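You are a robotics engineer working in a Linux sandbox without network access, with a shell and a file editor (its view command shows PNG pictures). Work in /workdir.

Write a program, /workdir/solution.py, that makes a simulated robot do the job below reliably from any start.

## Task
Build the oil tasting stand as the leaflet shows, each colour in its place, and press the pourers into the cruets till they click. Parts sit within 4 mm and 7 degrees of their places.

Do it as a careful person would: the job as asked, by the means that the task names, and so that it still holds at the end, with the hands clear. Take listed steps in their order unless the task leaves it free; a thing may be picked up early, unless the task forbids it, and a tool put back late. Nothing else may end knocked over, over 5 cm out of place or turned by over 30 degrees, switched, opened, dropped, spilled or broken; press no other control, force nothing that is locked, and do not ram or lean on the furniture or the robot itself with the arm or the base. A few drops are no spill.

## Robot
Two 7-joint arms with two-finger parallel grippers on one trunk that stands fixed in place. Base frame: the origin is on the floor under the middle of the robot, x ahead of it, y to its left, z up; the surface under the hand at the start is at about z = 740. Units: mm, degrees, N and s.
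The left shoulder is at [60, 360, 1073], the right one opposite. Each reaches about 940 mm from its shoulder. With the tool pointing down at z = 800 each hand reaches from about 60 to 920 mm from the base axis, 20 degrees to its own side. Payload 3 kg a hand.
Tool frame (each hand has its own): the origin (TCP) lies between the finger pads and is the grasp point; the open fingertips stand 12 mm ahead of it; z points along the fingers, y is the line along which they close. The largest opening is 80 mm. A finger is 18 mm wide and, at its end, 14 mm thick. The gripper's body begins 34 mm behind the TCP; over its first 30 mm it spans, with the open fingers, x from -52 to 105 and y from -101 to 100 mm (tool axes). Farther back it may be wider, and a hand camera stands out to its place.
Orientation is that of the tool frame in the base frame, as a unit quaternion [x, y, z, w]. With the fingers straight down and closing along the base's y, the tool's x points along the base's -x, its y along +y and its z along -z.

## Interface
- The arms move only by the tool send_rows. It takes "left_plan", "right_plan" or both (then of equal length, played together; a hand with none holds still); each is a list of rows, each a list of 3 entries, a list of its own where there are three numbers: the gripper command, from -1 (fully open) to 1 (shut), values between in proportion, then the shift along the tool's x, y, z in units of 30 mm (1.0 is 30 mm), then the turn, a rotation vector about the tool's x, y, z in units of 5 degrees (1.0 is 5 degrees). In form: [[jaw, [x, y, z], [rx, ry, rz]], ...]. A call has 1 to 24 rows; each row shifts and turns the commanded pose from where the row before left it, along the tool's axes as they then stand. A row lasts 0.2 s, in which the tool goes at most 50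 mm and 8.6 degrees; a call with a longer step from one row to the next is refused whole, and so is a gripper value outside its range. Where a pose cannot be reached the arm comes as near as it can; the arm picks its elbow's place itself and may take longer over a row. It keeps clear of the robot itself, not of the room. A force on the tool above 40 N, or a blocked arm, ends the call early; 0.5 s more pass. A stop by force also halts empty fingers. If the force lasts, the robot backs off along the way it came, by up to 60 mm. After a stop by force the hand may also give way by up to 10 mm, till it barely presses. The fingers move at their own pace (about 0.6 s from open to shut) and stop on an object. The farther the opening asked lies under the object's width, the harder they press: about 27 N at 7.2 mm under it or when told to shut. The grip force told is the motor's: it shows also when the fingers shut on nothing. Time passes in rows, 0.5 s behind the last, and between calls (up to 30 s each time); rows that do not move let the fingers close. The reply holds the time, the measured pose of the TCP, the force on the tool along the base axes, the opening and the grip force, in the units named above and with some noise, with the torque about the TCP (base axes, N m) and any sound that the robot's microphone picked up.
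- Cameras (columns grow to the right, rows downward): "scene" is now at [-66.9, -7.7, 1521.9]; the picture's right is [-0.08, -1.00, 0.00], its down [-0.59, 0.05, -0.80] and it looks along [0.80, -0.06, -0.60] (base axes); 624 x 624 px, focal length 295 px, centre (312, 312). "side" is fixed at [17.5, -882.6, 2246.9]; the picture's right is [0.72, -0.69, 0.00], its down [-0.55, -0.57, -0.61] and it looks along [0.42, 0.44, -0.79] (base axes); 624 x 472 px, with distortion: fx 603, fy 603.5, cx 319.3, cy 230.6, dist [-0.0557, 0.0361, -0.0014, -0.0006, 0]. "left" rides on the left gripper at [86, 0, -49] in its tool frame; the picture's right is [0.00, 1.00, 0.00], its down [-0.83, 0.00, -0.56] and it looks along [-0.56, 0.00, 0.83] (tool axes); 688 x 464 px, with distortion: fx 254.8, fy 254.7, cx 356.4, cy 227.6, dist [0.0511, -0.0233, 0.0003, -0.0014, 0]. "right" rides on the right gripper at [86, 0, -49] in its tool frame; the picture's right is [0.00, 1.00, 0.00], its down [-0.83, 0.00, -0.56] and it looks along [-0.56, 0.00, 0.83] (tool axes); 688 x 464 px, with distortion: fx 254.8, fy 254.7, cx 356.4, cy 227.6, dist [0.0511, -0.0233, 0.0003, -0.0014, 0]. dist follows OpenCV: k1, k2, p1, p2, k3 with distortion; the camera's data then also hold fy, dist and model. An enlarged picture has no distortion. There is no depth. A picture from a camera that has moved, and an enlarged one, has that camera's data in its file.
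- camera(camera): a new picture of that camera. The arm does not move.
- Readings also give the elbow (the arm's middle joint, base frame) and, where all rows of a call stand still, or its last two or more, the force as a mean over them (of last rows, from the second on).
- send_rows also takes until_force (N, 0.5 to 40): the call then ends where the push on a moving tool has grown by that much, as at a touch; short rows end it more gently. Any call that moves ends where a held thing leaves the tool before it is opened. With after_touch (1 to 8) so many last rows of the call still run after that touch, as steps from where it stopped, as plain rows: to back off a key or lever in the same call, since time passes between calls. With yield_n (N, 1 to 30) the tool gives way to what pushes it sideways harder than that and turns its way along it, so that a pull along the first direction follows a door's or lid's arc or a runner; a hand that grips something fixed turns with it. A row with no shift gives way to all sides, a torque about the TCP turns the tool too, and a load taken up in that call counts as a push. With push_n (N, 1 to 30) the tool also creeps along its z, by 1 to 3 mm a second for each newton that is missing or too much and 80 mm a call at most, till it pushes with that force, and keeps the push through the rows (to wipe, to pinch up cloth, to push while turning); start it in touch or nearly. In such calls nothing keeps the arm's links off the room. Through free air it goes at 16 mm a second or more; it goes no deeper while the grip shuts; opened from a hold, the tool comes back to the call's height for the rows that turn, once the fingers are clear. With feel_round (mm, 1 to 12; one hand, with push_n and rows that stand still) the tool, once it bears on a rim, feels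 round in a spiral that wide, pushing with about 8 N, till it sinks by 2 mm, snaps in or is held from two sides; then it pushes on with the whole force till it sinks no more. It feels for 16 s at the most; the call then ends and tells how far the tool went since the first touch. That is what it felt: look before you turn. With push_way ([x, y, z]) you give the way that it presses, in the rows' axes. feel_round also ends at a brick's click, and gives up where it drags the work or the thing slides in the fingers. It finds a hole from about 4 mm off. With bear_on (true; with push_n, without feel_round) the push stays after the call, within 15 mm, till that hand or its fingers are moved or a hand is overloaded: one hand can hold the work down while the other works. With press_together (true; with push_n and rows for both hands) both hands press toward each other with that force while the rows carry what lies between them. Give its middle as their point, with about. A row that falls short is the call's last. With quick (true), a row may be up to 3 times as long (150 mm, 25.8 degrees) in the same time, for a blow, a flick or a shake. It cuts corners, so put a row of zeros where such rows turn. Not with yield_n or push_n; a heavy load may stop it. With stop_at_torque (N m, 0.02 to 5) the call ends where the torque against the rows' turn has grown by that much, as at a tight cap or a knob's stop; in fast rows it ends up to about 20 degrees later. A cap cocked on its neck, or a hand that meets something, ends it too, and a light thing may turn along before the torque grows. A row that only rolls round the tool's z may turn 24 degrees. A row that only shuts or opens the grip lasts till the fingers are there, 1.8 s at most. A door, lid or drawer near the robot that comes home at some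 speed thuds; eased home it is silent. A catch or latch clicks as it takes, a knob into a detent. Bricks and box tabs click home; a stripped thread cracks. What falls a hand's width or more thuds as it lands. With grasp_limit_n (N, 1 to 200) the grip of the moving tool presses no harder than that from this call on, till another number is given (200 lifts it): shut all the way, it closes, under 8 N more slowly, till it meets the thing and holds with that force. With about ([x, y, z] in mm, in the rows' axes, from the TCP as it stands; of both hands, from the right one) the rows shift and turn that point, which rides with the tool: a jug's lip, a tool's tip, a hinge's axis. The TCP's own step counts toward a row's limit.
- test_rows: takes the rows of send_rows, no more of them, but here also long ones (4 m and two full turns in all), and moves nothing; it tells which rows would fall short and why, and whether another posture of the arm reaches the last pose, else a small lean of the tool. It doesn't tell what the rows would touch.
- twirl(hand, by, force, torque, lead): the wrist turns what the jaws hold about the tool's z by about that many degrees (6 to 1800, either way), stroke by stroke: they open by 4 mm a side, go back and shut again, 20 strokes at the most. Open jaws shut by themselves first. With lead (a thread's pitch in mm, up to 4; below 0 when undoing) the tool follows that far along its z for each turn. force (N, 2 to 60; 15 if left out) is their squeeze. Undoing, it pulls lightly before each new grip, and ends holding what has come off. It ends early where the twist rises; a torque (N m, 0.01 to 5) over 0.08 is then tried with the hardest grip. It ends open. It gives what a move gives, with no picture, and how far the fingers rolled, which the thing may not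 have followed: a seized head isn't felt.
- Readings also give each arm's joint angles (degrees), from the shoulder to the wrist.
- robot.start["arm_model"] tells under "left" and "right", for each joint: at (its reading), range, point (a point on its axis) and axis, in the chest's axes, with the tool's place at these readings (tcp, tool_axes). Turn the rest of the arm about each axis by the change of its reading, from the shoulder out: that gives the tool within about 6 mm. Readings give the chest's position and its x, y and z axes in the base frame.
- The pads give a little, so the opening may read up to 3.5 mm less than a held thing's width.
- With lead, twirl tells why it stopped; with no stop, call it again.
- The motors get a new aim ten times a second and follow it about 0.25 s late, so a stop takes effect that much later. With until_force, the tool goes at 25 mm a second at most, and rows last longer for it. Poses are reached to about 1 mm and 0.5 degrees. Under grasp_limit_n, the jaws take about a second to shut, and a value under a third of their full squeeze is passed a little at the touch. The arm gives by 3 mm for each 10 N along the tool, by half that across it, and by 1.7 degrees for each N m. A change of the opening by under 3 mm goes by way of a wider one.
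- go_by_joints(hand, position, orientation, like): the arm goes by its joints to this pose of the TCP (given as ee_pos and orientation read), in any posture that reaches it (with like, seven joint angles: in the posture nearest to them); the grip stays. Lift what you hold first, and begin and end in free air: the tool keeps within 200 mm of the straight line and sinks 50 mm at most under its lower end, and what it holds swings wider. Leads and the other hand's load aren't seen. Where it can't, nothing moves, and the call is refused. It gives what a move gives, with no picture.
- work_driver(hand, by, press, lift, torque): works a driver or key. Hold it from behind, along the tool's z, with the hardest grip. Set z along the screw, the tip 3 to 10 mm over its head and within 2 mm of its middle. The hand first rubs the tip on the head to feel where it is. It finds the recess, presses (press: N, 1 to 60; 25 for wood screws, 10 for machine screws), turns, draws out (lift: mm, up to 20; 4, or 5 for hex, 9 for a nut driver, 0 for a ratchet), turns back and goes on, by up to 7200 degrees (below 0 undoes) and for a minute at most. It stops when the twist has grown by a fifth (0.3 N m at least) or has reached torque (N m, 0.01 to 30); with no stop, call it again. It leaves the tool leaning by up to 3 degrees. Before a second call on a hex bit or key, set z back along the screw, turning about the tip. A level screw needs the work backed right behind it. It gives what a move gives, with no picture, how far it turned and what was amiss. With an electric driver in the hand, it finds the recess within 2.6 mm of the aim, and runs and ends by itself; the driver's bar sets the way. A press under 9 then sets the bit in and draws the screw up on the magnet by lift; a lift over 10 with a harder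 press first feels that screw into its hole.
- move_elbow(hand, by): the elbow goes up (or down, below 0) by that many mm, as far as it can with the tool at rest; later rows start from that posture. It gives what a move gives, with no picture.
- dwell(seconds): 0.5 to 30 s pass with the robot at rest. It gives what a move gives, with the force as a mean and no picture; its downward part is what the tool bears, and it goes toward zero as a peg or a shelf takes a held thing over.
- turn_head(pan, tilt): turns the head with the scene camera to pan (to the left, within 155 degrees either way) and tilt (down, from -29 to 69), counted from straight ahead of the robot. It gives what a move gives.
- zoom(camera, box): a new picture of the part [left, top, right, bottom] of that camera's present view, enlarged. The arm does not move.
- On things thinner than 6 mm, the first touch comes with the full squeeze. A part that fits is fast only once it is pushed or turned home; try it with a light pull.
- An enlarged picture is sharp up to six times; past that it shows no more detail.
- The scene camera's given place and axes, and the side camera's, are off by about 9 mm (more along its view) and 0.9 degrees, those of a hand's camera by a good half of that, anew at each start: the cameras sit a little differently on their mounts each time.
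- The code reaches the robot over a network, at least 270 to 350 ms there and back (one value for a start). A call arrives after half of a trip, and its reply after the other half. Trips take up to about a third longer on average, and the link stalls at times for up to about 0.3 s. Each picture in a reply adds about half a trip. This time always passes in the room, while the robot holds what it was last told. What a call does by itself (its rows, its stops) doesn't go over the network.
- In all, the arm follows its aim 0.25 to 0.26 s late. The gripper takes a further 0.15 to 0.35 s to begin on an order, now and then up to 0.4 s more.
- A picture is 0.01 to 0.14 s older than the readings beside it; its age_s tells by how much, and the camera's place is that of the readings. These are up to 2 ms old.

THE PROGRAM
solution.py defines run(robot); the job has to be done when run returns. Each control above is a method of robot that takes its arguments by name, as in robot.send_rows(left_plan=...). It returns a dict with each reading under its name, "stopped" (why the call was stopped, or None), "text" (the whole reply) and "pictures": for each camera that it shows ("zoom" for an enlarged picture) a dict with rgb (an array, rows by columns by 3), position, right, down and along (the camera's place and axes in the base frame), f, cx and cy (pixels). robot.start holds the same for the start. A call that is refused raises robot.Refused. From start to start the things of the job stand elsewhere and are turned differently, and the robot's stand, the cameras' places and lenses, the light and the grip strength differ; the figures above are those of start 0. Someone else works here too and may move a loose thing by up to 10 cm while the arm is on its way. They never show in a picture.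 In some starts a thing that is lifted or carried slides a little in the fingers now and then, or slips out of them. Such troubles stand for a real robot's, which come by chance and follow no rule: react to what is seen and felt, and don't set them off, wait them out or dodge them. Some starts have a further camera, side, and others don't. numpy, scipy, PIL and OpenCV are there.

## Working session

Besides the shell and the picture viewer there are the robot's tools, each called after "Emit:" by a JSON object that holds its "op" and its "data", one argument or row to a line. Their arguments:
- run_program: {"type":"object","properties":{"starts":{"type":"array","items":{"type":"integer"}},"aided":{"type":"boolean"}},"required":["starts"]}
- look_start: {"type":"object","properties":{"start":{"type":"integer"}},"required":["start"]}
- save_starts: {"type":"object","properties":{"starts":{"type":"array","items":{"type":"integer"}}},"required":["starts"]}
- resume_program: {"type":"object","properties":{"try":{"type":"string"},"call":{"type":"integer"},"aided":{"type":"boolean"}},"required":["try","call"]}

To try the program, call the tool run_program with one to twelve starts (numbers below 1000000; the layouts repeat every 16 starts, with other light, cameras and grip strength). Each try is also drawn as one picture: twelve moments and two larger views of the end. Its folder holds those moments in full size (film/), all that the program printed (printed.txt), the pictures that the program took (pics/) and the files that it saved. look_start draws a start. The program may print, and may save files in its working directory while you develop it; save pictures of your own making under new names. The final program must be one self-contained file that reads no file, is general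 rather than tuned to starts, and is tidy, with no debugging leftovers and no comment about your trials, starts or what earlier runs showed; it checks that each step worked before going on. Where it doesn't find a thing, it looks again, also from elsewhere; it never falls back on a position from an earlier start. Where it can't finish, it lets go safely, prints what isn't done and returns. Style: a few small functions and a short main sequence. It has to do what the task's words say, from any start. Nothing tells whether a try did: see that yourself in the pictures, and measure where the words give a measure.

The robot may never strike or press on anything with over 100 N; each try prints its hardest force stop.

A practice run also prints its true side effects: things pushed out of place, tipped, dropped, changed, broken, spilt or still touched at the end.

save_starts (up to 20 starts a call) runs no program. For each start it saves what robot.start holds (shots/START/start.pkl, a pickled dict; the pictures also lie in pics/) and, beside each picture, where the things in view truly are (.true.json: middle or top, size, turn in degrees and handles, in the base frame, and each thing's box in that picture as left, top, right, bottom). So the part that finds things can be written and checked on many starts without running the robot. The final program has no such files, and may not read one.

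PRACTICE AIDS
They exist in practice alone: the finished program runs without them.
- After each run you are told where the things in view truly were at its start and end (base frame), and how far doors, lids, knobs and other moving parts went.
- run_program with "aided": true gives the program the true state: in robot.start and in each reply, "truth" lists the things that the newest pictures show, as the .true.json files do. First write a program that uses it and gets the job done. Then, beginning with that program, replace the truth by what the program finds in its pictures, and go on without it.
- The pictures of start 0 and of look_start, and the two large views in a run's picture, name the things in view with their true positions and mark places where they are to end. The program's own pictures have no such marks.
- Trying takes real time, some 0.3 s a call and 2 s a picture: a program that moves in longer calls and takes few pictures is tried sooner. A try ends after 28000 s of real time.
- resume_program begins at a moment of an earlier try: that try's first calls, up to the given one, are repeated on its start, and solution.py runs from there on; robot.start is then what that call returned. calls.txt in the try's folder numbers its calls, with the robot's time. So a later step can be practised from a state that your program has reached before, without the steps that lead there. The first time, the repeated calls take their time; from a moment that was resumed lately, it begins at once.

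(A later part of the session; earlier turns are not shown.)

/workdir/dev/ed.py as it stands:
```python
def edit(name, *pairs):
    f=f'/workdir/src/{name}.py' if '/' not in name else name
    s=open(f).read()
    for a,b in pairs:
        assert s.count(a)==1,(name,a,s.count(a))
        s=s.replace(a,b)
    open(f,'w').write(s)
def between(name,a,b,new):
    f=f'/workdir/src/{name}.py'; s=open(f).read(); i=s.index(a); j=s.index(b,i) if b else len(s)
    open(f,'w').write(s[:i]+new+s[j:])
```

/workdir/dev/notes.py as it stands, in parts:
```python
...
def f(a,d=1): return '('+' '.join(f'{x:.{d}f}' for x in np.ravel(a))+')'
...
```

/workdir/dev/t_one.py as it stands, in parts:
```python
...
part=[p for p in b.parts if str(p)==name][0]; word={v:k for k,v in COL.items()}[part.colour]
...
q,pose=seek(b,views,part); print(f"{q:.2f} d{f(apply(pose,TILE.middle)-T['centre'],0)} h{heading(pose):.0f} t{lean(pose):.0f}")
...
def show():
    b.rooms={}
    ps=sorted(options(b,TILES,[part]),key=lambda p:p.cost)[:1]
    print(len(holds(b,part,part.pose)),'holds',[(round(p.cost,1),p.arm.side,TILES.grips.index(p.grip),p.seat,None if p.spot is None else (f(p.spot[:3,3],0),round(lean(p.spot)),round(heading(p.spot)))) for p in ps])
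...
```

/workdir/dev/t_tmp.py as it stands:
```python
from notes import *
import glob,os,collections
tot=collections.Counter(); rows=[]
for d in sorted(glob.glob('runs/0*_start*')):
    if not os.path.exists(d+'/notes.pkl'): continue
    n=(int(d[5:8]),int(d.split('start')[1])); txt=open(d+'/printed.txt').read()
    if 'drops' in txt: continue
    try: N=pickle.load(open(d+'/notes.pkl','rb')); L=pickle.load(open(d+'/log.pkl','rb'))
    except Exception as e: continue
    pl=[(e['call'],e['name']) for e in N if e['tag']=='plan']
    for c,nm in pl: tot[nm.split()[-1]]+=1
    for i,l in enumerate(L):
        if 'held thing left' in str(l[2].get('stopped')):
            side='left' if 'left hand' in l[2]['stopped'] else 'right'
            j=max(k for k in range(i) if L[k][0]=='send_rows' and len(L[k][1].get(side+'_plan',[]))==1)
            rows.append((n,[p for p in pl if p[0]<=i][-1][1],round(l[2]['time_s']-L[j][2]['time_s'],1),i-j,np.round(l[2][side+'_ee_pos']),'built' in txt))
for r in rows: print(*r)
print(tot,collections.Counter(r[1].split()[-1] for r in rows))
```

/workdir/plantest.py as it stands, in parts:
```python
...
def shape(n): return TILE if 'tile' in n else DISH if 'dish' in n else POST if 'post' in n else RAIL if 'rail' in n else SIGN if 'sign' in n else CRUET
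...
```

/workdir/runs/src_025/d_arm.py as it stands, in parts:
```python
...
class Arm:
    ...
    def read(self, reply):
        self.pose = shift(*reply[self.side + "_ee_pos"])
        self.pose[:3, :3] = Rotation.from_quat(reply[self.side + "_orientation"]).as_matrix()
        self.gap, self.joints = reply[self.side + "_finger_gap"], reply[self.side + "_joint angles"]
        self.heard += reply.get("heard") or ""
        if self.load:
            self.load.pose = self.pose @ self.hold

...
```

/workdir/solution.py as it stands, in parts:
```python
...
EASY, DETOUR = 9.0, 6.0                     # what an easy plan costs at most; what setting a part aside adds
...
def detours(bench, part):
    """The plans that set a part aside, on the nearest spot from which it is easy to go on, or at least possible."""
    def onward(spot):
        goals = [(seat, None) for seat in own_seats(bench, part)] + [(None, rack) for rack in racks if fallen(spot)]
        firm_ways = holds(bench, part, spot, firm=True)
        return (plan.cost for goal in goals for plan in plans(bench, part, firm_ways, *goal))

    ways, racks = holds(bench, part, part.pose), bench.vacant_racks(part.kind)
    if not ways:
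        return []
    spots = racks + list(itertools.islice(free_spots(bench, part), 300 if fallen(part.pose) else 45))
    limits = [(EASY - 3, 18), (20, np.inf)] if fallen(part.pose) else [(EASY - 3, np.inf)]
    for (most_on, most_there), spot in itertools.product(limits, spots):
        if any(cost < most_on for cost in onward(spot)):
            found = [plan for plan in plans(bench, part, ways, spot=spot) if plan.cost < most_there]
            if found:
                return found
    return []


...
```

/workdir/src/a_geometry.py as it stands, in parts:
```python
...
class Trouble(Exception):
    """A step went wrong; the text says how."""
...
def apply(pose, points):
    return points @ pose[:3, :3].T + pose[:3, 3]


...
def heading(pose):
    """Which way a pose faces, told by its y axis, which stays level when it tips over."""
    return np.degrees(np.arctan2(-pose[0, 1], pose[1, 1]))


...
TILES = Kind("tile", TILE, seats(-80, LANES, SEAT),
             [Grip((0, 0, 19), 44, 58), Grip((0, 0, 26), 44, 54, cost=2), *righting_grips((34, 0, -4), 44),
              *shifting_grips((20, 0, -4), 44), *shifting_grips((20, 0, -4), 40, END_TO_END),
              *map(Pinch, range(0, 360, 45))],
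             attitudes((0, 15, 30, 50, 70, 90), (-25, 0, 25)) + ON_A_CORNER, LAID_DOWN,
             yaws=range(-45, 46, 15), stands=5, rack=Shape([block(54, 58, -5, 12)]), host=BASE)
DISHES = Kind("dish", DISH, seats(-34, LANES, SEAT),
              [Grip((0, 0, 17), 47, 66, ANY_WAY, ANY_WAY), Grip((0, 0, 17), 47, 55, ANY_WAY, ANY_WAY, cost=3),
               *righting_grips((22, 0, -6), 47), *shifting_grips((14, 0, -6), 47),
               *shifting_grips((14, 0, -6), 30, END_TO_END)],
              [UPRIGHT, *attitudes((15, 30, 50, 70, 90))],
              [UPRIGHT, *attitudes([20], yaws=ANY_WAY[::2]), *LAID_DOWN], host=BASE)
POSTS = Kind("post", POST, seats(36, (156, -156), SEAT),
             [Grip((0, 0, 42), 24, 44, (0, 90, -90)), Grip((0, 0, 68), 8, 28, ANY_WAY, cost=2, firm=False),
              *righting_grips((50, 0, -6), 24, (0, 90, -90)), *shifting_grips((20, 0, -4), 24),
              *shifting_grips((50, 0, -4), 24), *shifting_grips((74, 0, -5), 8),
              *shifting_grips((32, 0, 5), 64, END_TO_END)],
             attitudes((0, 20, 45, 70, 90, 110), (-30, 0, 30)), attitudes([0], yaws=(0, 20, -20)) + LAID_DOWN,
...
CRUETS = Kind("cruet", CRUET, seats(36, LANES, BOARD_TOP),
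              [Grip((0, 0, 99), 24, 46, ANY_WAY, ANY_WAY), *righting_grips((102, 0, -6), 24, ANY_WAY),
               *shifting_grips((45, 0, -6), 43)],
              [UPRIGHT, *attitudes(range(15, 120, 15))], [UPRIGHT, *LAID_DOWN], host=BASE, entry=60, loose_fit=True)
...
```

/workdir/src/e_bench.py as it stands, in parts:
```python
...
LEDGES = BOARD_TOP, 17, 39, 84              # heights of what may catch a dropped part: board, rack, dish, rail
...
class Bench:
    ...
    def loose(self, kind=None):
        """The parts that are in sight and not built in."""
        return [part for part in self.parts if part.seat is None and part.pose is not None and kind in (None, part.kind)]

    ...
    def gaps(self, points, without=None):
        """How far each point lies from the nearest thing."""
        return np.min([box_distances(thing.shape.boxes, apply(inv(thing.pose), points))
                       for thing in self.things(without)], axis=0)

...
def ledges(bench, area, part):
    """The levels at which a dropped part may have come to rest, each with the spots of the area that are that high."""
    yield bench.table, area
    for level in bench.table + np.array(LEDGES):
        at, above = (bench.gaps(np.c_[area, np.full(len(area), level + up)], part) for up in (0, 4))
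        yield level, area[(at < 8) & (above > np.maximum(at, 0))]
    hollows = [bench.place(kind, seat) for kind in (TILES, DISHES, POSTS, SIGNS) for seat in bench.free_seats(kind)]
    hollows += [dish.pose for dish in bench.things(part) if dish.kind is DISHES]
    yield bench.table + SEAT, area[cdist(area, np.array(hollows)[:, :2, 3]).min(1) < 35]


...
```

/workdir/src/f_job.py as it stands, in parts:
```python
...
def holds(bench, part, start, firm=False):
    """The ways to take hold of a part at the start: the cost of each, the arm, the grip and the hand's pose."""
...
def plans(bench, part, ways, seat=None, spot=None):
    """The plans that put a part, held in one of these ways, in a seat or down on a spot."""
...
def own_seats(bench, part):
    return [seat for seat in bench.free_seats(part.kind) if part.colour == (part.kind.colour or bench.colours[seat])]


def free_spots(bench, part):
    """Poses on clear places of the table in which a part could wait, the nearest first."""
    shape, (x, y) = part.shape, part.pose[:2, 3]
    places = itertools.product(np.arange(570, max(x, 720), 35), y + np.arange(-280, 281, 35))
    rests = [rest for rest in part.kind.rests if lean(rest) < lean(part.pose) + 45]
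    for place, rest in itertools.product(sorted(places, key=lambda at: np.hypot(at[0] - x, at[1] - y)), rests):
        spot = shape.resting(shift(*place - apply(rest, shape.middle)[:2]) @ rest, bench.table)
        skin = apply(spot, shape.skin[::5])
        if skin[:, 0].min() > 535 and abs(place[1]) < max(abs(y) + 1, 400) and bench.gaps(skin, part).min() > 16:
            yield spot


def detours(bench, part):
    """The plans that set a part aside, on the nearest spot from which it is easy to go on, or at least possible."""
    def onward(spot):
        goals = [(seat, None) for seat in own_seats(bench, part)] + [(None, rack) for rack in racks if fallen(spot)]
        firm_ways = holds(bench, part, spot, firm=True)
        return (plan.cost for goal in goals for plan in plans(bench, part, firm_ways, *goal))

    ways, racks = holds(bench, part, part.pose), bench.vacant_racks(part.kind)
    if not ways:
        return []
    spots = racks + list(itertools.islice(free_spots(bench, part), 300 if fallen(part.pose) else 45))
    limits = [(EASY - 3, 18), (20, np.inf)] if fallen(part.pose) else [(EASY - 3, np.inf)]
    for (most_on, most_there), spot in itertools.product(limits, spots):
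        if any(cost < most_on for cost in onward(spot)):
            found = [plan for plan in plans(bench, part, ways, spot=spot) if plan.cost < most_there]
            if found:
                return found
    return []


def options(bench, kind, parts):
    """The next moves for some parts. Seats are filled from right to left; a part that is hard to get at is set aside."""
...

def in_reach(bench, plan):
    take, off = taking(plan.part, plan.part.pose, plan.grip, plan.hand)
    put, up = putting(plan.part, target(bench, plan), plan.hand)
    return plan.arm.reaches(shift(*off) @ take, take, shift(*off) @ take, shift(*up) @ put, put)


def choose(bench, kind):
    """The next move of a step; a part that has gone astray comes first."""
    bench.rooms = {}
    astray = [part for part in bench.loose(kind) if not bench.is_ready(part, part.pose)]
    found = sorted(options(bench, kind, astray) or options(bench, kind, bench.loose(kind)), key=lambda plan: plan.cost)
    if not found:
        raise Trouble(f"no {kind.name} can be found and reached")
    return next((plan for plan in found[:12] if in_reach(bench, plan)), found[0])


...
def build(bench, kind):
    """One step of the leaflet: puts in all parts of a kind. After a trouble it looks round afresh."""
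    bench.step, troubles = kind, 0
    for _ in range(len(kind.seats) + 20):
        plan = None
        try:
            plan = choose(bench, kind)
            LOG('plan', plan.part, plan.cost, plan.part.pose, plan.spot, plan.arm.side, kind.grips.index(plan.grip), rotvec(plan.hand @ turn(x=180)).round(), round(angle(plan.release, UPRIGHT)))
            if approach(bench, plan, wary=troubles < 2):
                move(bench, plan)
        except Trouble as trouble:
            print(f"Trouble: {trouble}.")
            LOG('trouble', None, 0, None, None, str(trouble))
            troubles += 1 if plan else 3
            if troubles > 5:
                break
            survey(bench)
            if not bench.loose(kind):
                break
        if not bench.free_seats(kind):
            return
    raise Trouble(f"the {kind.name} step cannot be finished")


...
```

View /workdir/v/a.png

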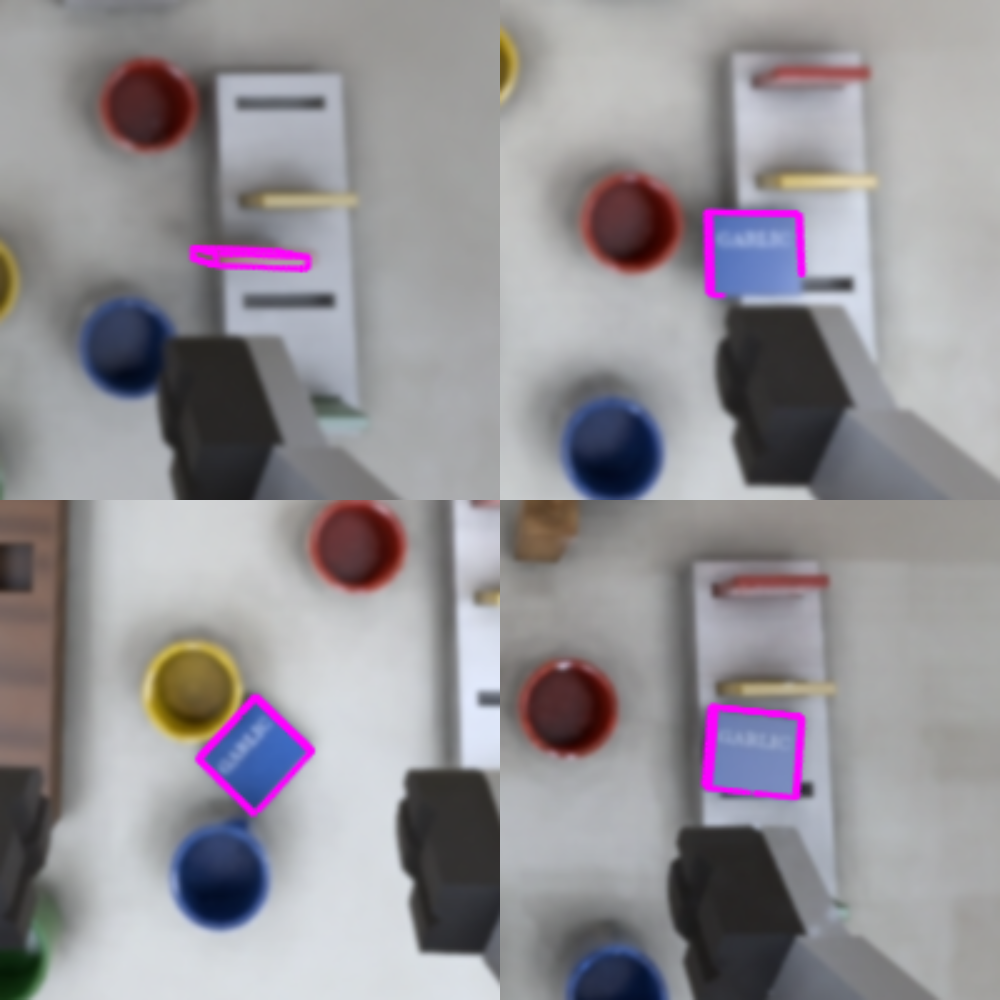

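```bash
cd /workdir; export OMP_NUM_THREADS=1 OPENBLAS_NUM_THREADS=1; cat > /tmp/e1.py <<'E'
from ed import *
edit('e_bench',('''    yield bench.table, area
    for level in bench.table + np.array(LEDGES):
        at, above = (bench.gaps(np.c_[area, np.full(len(area), level + up)], part) for up in (0, 4))
        yield level, area[(at < 8) & (above > np.maximum(at, 0))]
''','''    def gaps(z):
        return bench.gaps(np.c_[area, np.full(len(area), z)], part)

    yield bench.table, area[gaps(bench.table + 8) > 0]
    for level in bench.table + np.array(LEDGES):
        yield level, area[(gaps(level) < 8) & (gaps(level + 4) > np.maximum(gaps(level), 0))]
'''))
edit('f_job',('def free_spots(bench, part):','def free_spots(bench, part, margin):'),
('bench.gaps(skin, part).min() > 16:','bench.gaps(skin, part).min() > margin:'),
('def detours(bench, part):','def detours(bench, part, margin=16):'),
('free_spots(bench, part), 300','free_spots(bench, part, margin), 300'),
('''def in_reach(bench, plan):''','''def making_room(bench, parts):
    """The plans that set aside what stands close round the parts."""
    def gap(one, other):
        return cdist(apply(one.pose, one.shape.skin), apply(other.pose, other.shape.skin)).min()

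    close = [other for other in bench.loose() if other.kind in (DISHES, POSTS, CRUETS) and other not in parts
             and any(gap(part, other) < 28 for part in parts)]
    return [plan for other in close for plan in detours(bench, other, 32)]


def in_reach(bench, plan):'''),
('''    found = sorted(options(bench, kind, astray) or options(bench, kind, bench.loose(kind)), key=lambda plan: plan.cost)
    if not found:
        raise Trouble(f"no {kind.name} can be found and reached")
''','''    found = options(bench, kind, astray) or options(bench, kind, bench.loose(kind)) or making_room(bench, astray)
    if not found:
        raise Trouble(f"no {kind.name} can be found and reached")
    found.sort(key=lambda plan: plan.cost)
'''),
("kind.grips.index(plan.grip)","plan.part.kind.grips.index(plan.grip)"))
E
cd dev; PYTHONPATH=. python3 /tmp/e1.py; cd ..
python3 - <<'E'
s=open('dev/t_one.py').read()
s=s.replace("show()\nv=views","""show()
for k in range(3):
    b.rooms={}
    if options(b,TILES,[part]): break
    ps=sorted(making_room(b,[part]),key=lambda p:p.cost)
    if not ps: break
    print('room',ps[0].part,f(ps[0].part.pose[:3,3],0),f(ps[0].spot[:3,3],0),ps[0].cost); ps[0].part.pose=ps[0].spot; show()
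v=views""")
open('dev/t_one.py','w').write(s)
E
(python3 dev/t_one.py 25 703 0) > /tmp/o1 2>&1 & (python3 dev/t_one.py 25 704 1) > /tmp/o2 2>&1; wait; cat /tmp/o1 /tmp/o2
```

```text
[64, 66, 67, 68, 70, 73] [715.0, -440.0, 776.0] -1.0 0 [756.0, 796.0]
  0.00 doubt0.00 d(-24 -25 -11) h-0 t0
  0.00 doubt0.00 d(76 -25 -11) h-0 t0
  0.00 doubt0.00 d(-76 356 -6) h-0 t0
  0.00 doubt0.00 d(-75 424 -6) h-0 t0
  0.00 doubt0.00 d(-75 492 -6) h-0 t0
  0.46 doubt0.03 d(-4 -3 -16) h-3 t0
  0.49 doubt0.03 d(0 3 8) h-2 t0
  0.52 doubt0.03 d(-1 -0 1) h-1 t0
  0.40 doubt0.10 d(-2 14 -7) h74 t48
  0.49 doubt0.10 d(0 3 8) h-2 t0
  0.52 doubt0.10 d(-1 -0 1) h-1 t0
  0.10 doubt0.10 d(-29 28 -0) h88 t38
  ink (9.0 5.3 2.4 4.5)
0.49 d(-1 -0 1) h-1 t0
21 holds [(np.float64(4.7), 'right', 1, 2, None)]
34 holds [(np.float64(4.6), 'right', 1, 2, None)]
[78, 81, 82, 83, 85, 89] [659.0, -330.0, 743.0] 47.0 90 [740.0, 746.0]
  0.00 doubt0.00 d(31 -135 21) h0 t0
  0.00 doubt0.00 d(-21 178 26) h0 t0
  0.00 doubt0.00 d(-21 246 26) h0 t0
  0.00 doubt0.00 d(-21 314 26) h0 t0
  0.00 doubt0.00 d(-22 382 26) h0 t0
  0.79 doubt0.03 d(-0 -1 -1) h47 t90
  ink (51.4 22.2 5.1 22.5)
0.76 d(-0 -1 -1) h47 t90
0 holds []
0 holds []
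room blue dish (610 -314 740) (570 -314 740) 6.326566039075054
18 holds [(np.float64(8.9), 'right', 4, None, ('(660 -346 742)', 90, -180))]
```

```bash
cd /workdir; export OMP_NUM_THREADS=1 OPENBLAS_NUM_THREADS=1; cp dev/t_one.py /tmp/t_two.py; cat >> /tmp/t_two.py <<'E'
for spot in itertools.islice(free_spots(b,part,16),24):
    c=min((p.cost for seat in own_seats(b,part) for p in plans(b,part,holds(b,part,spot,firm=True),seat)),default=99)
    d=min((p.cost for p in plans(b,part,holds(b,part,part.pose),spot=spot)),default=99)
    print(f(spot[:3,3],0),round(heading(spot)),round(c,1),round(d,1))
E
PYTHONPATH=dev python3 /tmp/t_two.py 25 704 1 | tail -24
```

```text
Traceback (most recent call last):
  File "/tmp/t_two.py", line 2, in <module>
    from notes import *
  File "/workdir/dev/notes.py", line 1, in <module>
    from offline import *
  File "/workdir/dev/offline.py", line 2, in <module>
    from lg import *
  File "/workdir/lg.py", line 1, in <module>
    import functools,pickle,sys,glob,cv2,numpy as np
ModuleNotFoundError: No module named 'cv2'
```

```bash
cd /workdir; export OMP_NUM_THREADS=1 OPENBLAS_NUM_THREADS=1; cp /tmp/t_two.py dev/t_tmp.py; python3 dev/t_tmp.py 25 704 1 | tail -24
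```

```text
(660 -346 742) -180 16.5 8.9
(657 -336 742) -150 99 99
(650 -329 742) -120 99 99
(640 -326 742) -90 13.6 99
(630 -329 742) -60 99 99
(623 -336 742) -30 99 99
(623 -355 742) 30 99 12.2
(650 -363 742) 120 99 99
(660 -381 742) -180 17.9 9.8
(657 -371 742) -150 20.1 99
(650 -364 742) -120 12.7 99
(640 -361 742) -90 99 20.3
(630 -364 742) -60 99 18.2
(623 -371 742) -30 99 16.8
(620 -381 742) 0 99 14.6
(623 -390 742) 30 99 11.9
(630 -398 742) 60 99 10.9
(640 -400 742) 90 21.9 10.3
(650 -398 742) 120 99 9.7
(657 -390 742) 150 99 9.1
(660 -311 742) -180 99 8.9
(695 -381 742) -180 17.8 10.2
(692 -371 742) -150 20.6 99
(685 -364 742) -120 99 99
```

```bash
cd /workdir; export OMP_NUM_THREADS=1 OPENBLAS_NUM_THREADS=1; cp dev/t_one.py dev/t_tmp.py; cat >> dev/t_tmp.py <<'E'
R=[]; t0=time.time(); ways=holds(b,part,part.pose)
for k,spot in enumerate(itertools.islice(free_spots(b,part,16),600)):
    c=min((p.cost for seat in own_seats(b,part) for p in plans(b,part,holds(b,part,spot,firm=True),seat)),default=99)
    if c>12: continue
    d=min((p.cost for p in plans(b,part,ways,spot=spot)),default=99)
    R.append((c,k,f(spot[:3,3],0),round(heading(spot)),round(d,1)))
print(time.time()-t0)
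for r in sorted(R)[:12]: print(r)
E
python3 dev/t_tmp.py 25 704 1 | tail -13 > /tmp/o1 & python3 dev/t_tmp.py 25 709 0 | tail -13; wait; cat /tmp/o1
```

```text
2.14589786529541
(np.float64(7.256984149772293), 1, '(587 -428 743)', -150, np.float64(18.3))
(np.float64(8.485499352380293), 16, '(570 -278 743)', -90, np.float64(13.5))
(np.float64(8.6532732826504), 26, '(587 -253 743)', -150, np.float64(17.9))
(np.float64(8.661205514046967), 40, '(570 -208 743)', -90, np.float64(13.9))
(np.float64(8.751647277040236), 18, '(553 -288 743)', -30, np.float64(9.8))
(np.float64(8.778954447752845), 47, '(580 -245 743)', 120, np.float64(8.3))
(np.float64(8.895732797107593), 35, '(580 -280 743)', 120, np.float64(8.6))
(np.float64(8.922761636663182), 38, '(587 -218 743)', -150, np.float64(18.7))
(np.float64(8.968123196083482), 72, '(587 -168 743)', 150, np.float64(21.7))
(np.float64(9.100763653996212), 60, '(587 -203 743)', 150, np.float64(21.6))
(np.float64(9.169694512983444), 27, '(580 -246 743)', -120, np.float64(16.0))
(np.float64(9.183473092167006), 50, '(587 -183 743)', -150, np.float64(20.1))
0 holds []
room blue dish (610 -314 740) (570 -314 740) 6.326566039075054
18 holds [(np.float64(8.9), 'right', 4, None, ('(660 -346 742)', 90, -180))]
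0.8404817581176758
(np.float64(7.724256011459161), 47, '(587 -371 742)', -150, 99)
(np.float64(8.573748018206674), 91, '(587 -75 742)', 150, np.float64(10.2))
(np.float64(8.733358192168758), 79, '(587 -110 742)', 150, np.float64(13.4))
(np.float64(8.882180075833059), 67, '(587 -145 742)', 150, np.float64(10.2))
(np.float64(10.096917101863989), 81, '(587 -56 742)', -150, np.float64(9.2))
(np.float64(10.713914532108934), 80, '(590 -66 742)', -180, np.float64(9.4))
(np.float64(10.871327834131197), 68, '(590 -101 742)', -180, np.float64(9.3))
(np.float64(11.599983549468494), 69, '(587 -91 742)', -150, np.float64(9.3))
(np.float64(11.727128253692708), 49, '(570 -361 742)', -90, np.float64(20.3))
```

```bash
cd /workdir; export OMP_NUM_THREADS=1 OPENBLAS_NUM_THREADS=1; cat > /tmp/e1.py <<'E'
from ed import *
edit('f_job',('limits = [(EASY - 3, 18), (20, np.inf)] if','limits = [(EASY - 3, 14), (EASY + 1, 14), (14, 18), (20, np.inf)] if'))
E
cd dev; PYTHONPATH=. python3 /tmp/e1.py; cd ..
python3 dev/t_one.py 25 704 1 | tail -2 > /tmp/o1 & python3 dev/t_one.py 25 709 0 | tail -2; wait; cat /tmp/o1
cat > dev/only.py <<'E'


# practice only: some steps alone
_build2 = build
def build(bench, kind):
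    if kind.name in ONLY: _build2(bench, kind)
E
cat src/*.py > solution.py; printf '\nDROP_SEED=5; DROP_SHARE=dict(tile=1); ONLY=("tile",)\n' >> solution.py; cat dev/drop.py dev/only.py dev/record.py >> solution.py; python3 -m py_compile solution.py; wc -l solution.py
```

```text
0 holds []
58 holds [(np.float64(13.5), 'right', 6, None, ('(570 -278 743)', 90, -90))]
room blue dish (610 -314 740) (570 -314 740) 6.326566039075054
18 holds [(np.float64(10.2), 'right', 4, None, ('(587 -145 742)', 90, 150))]
1664 solution.py
```

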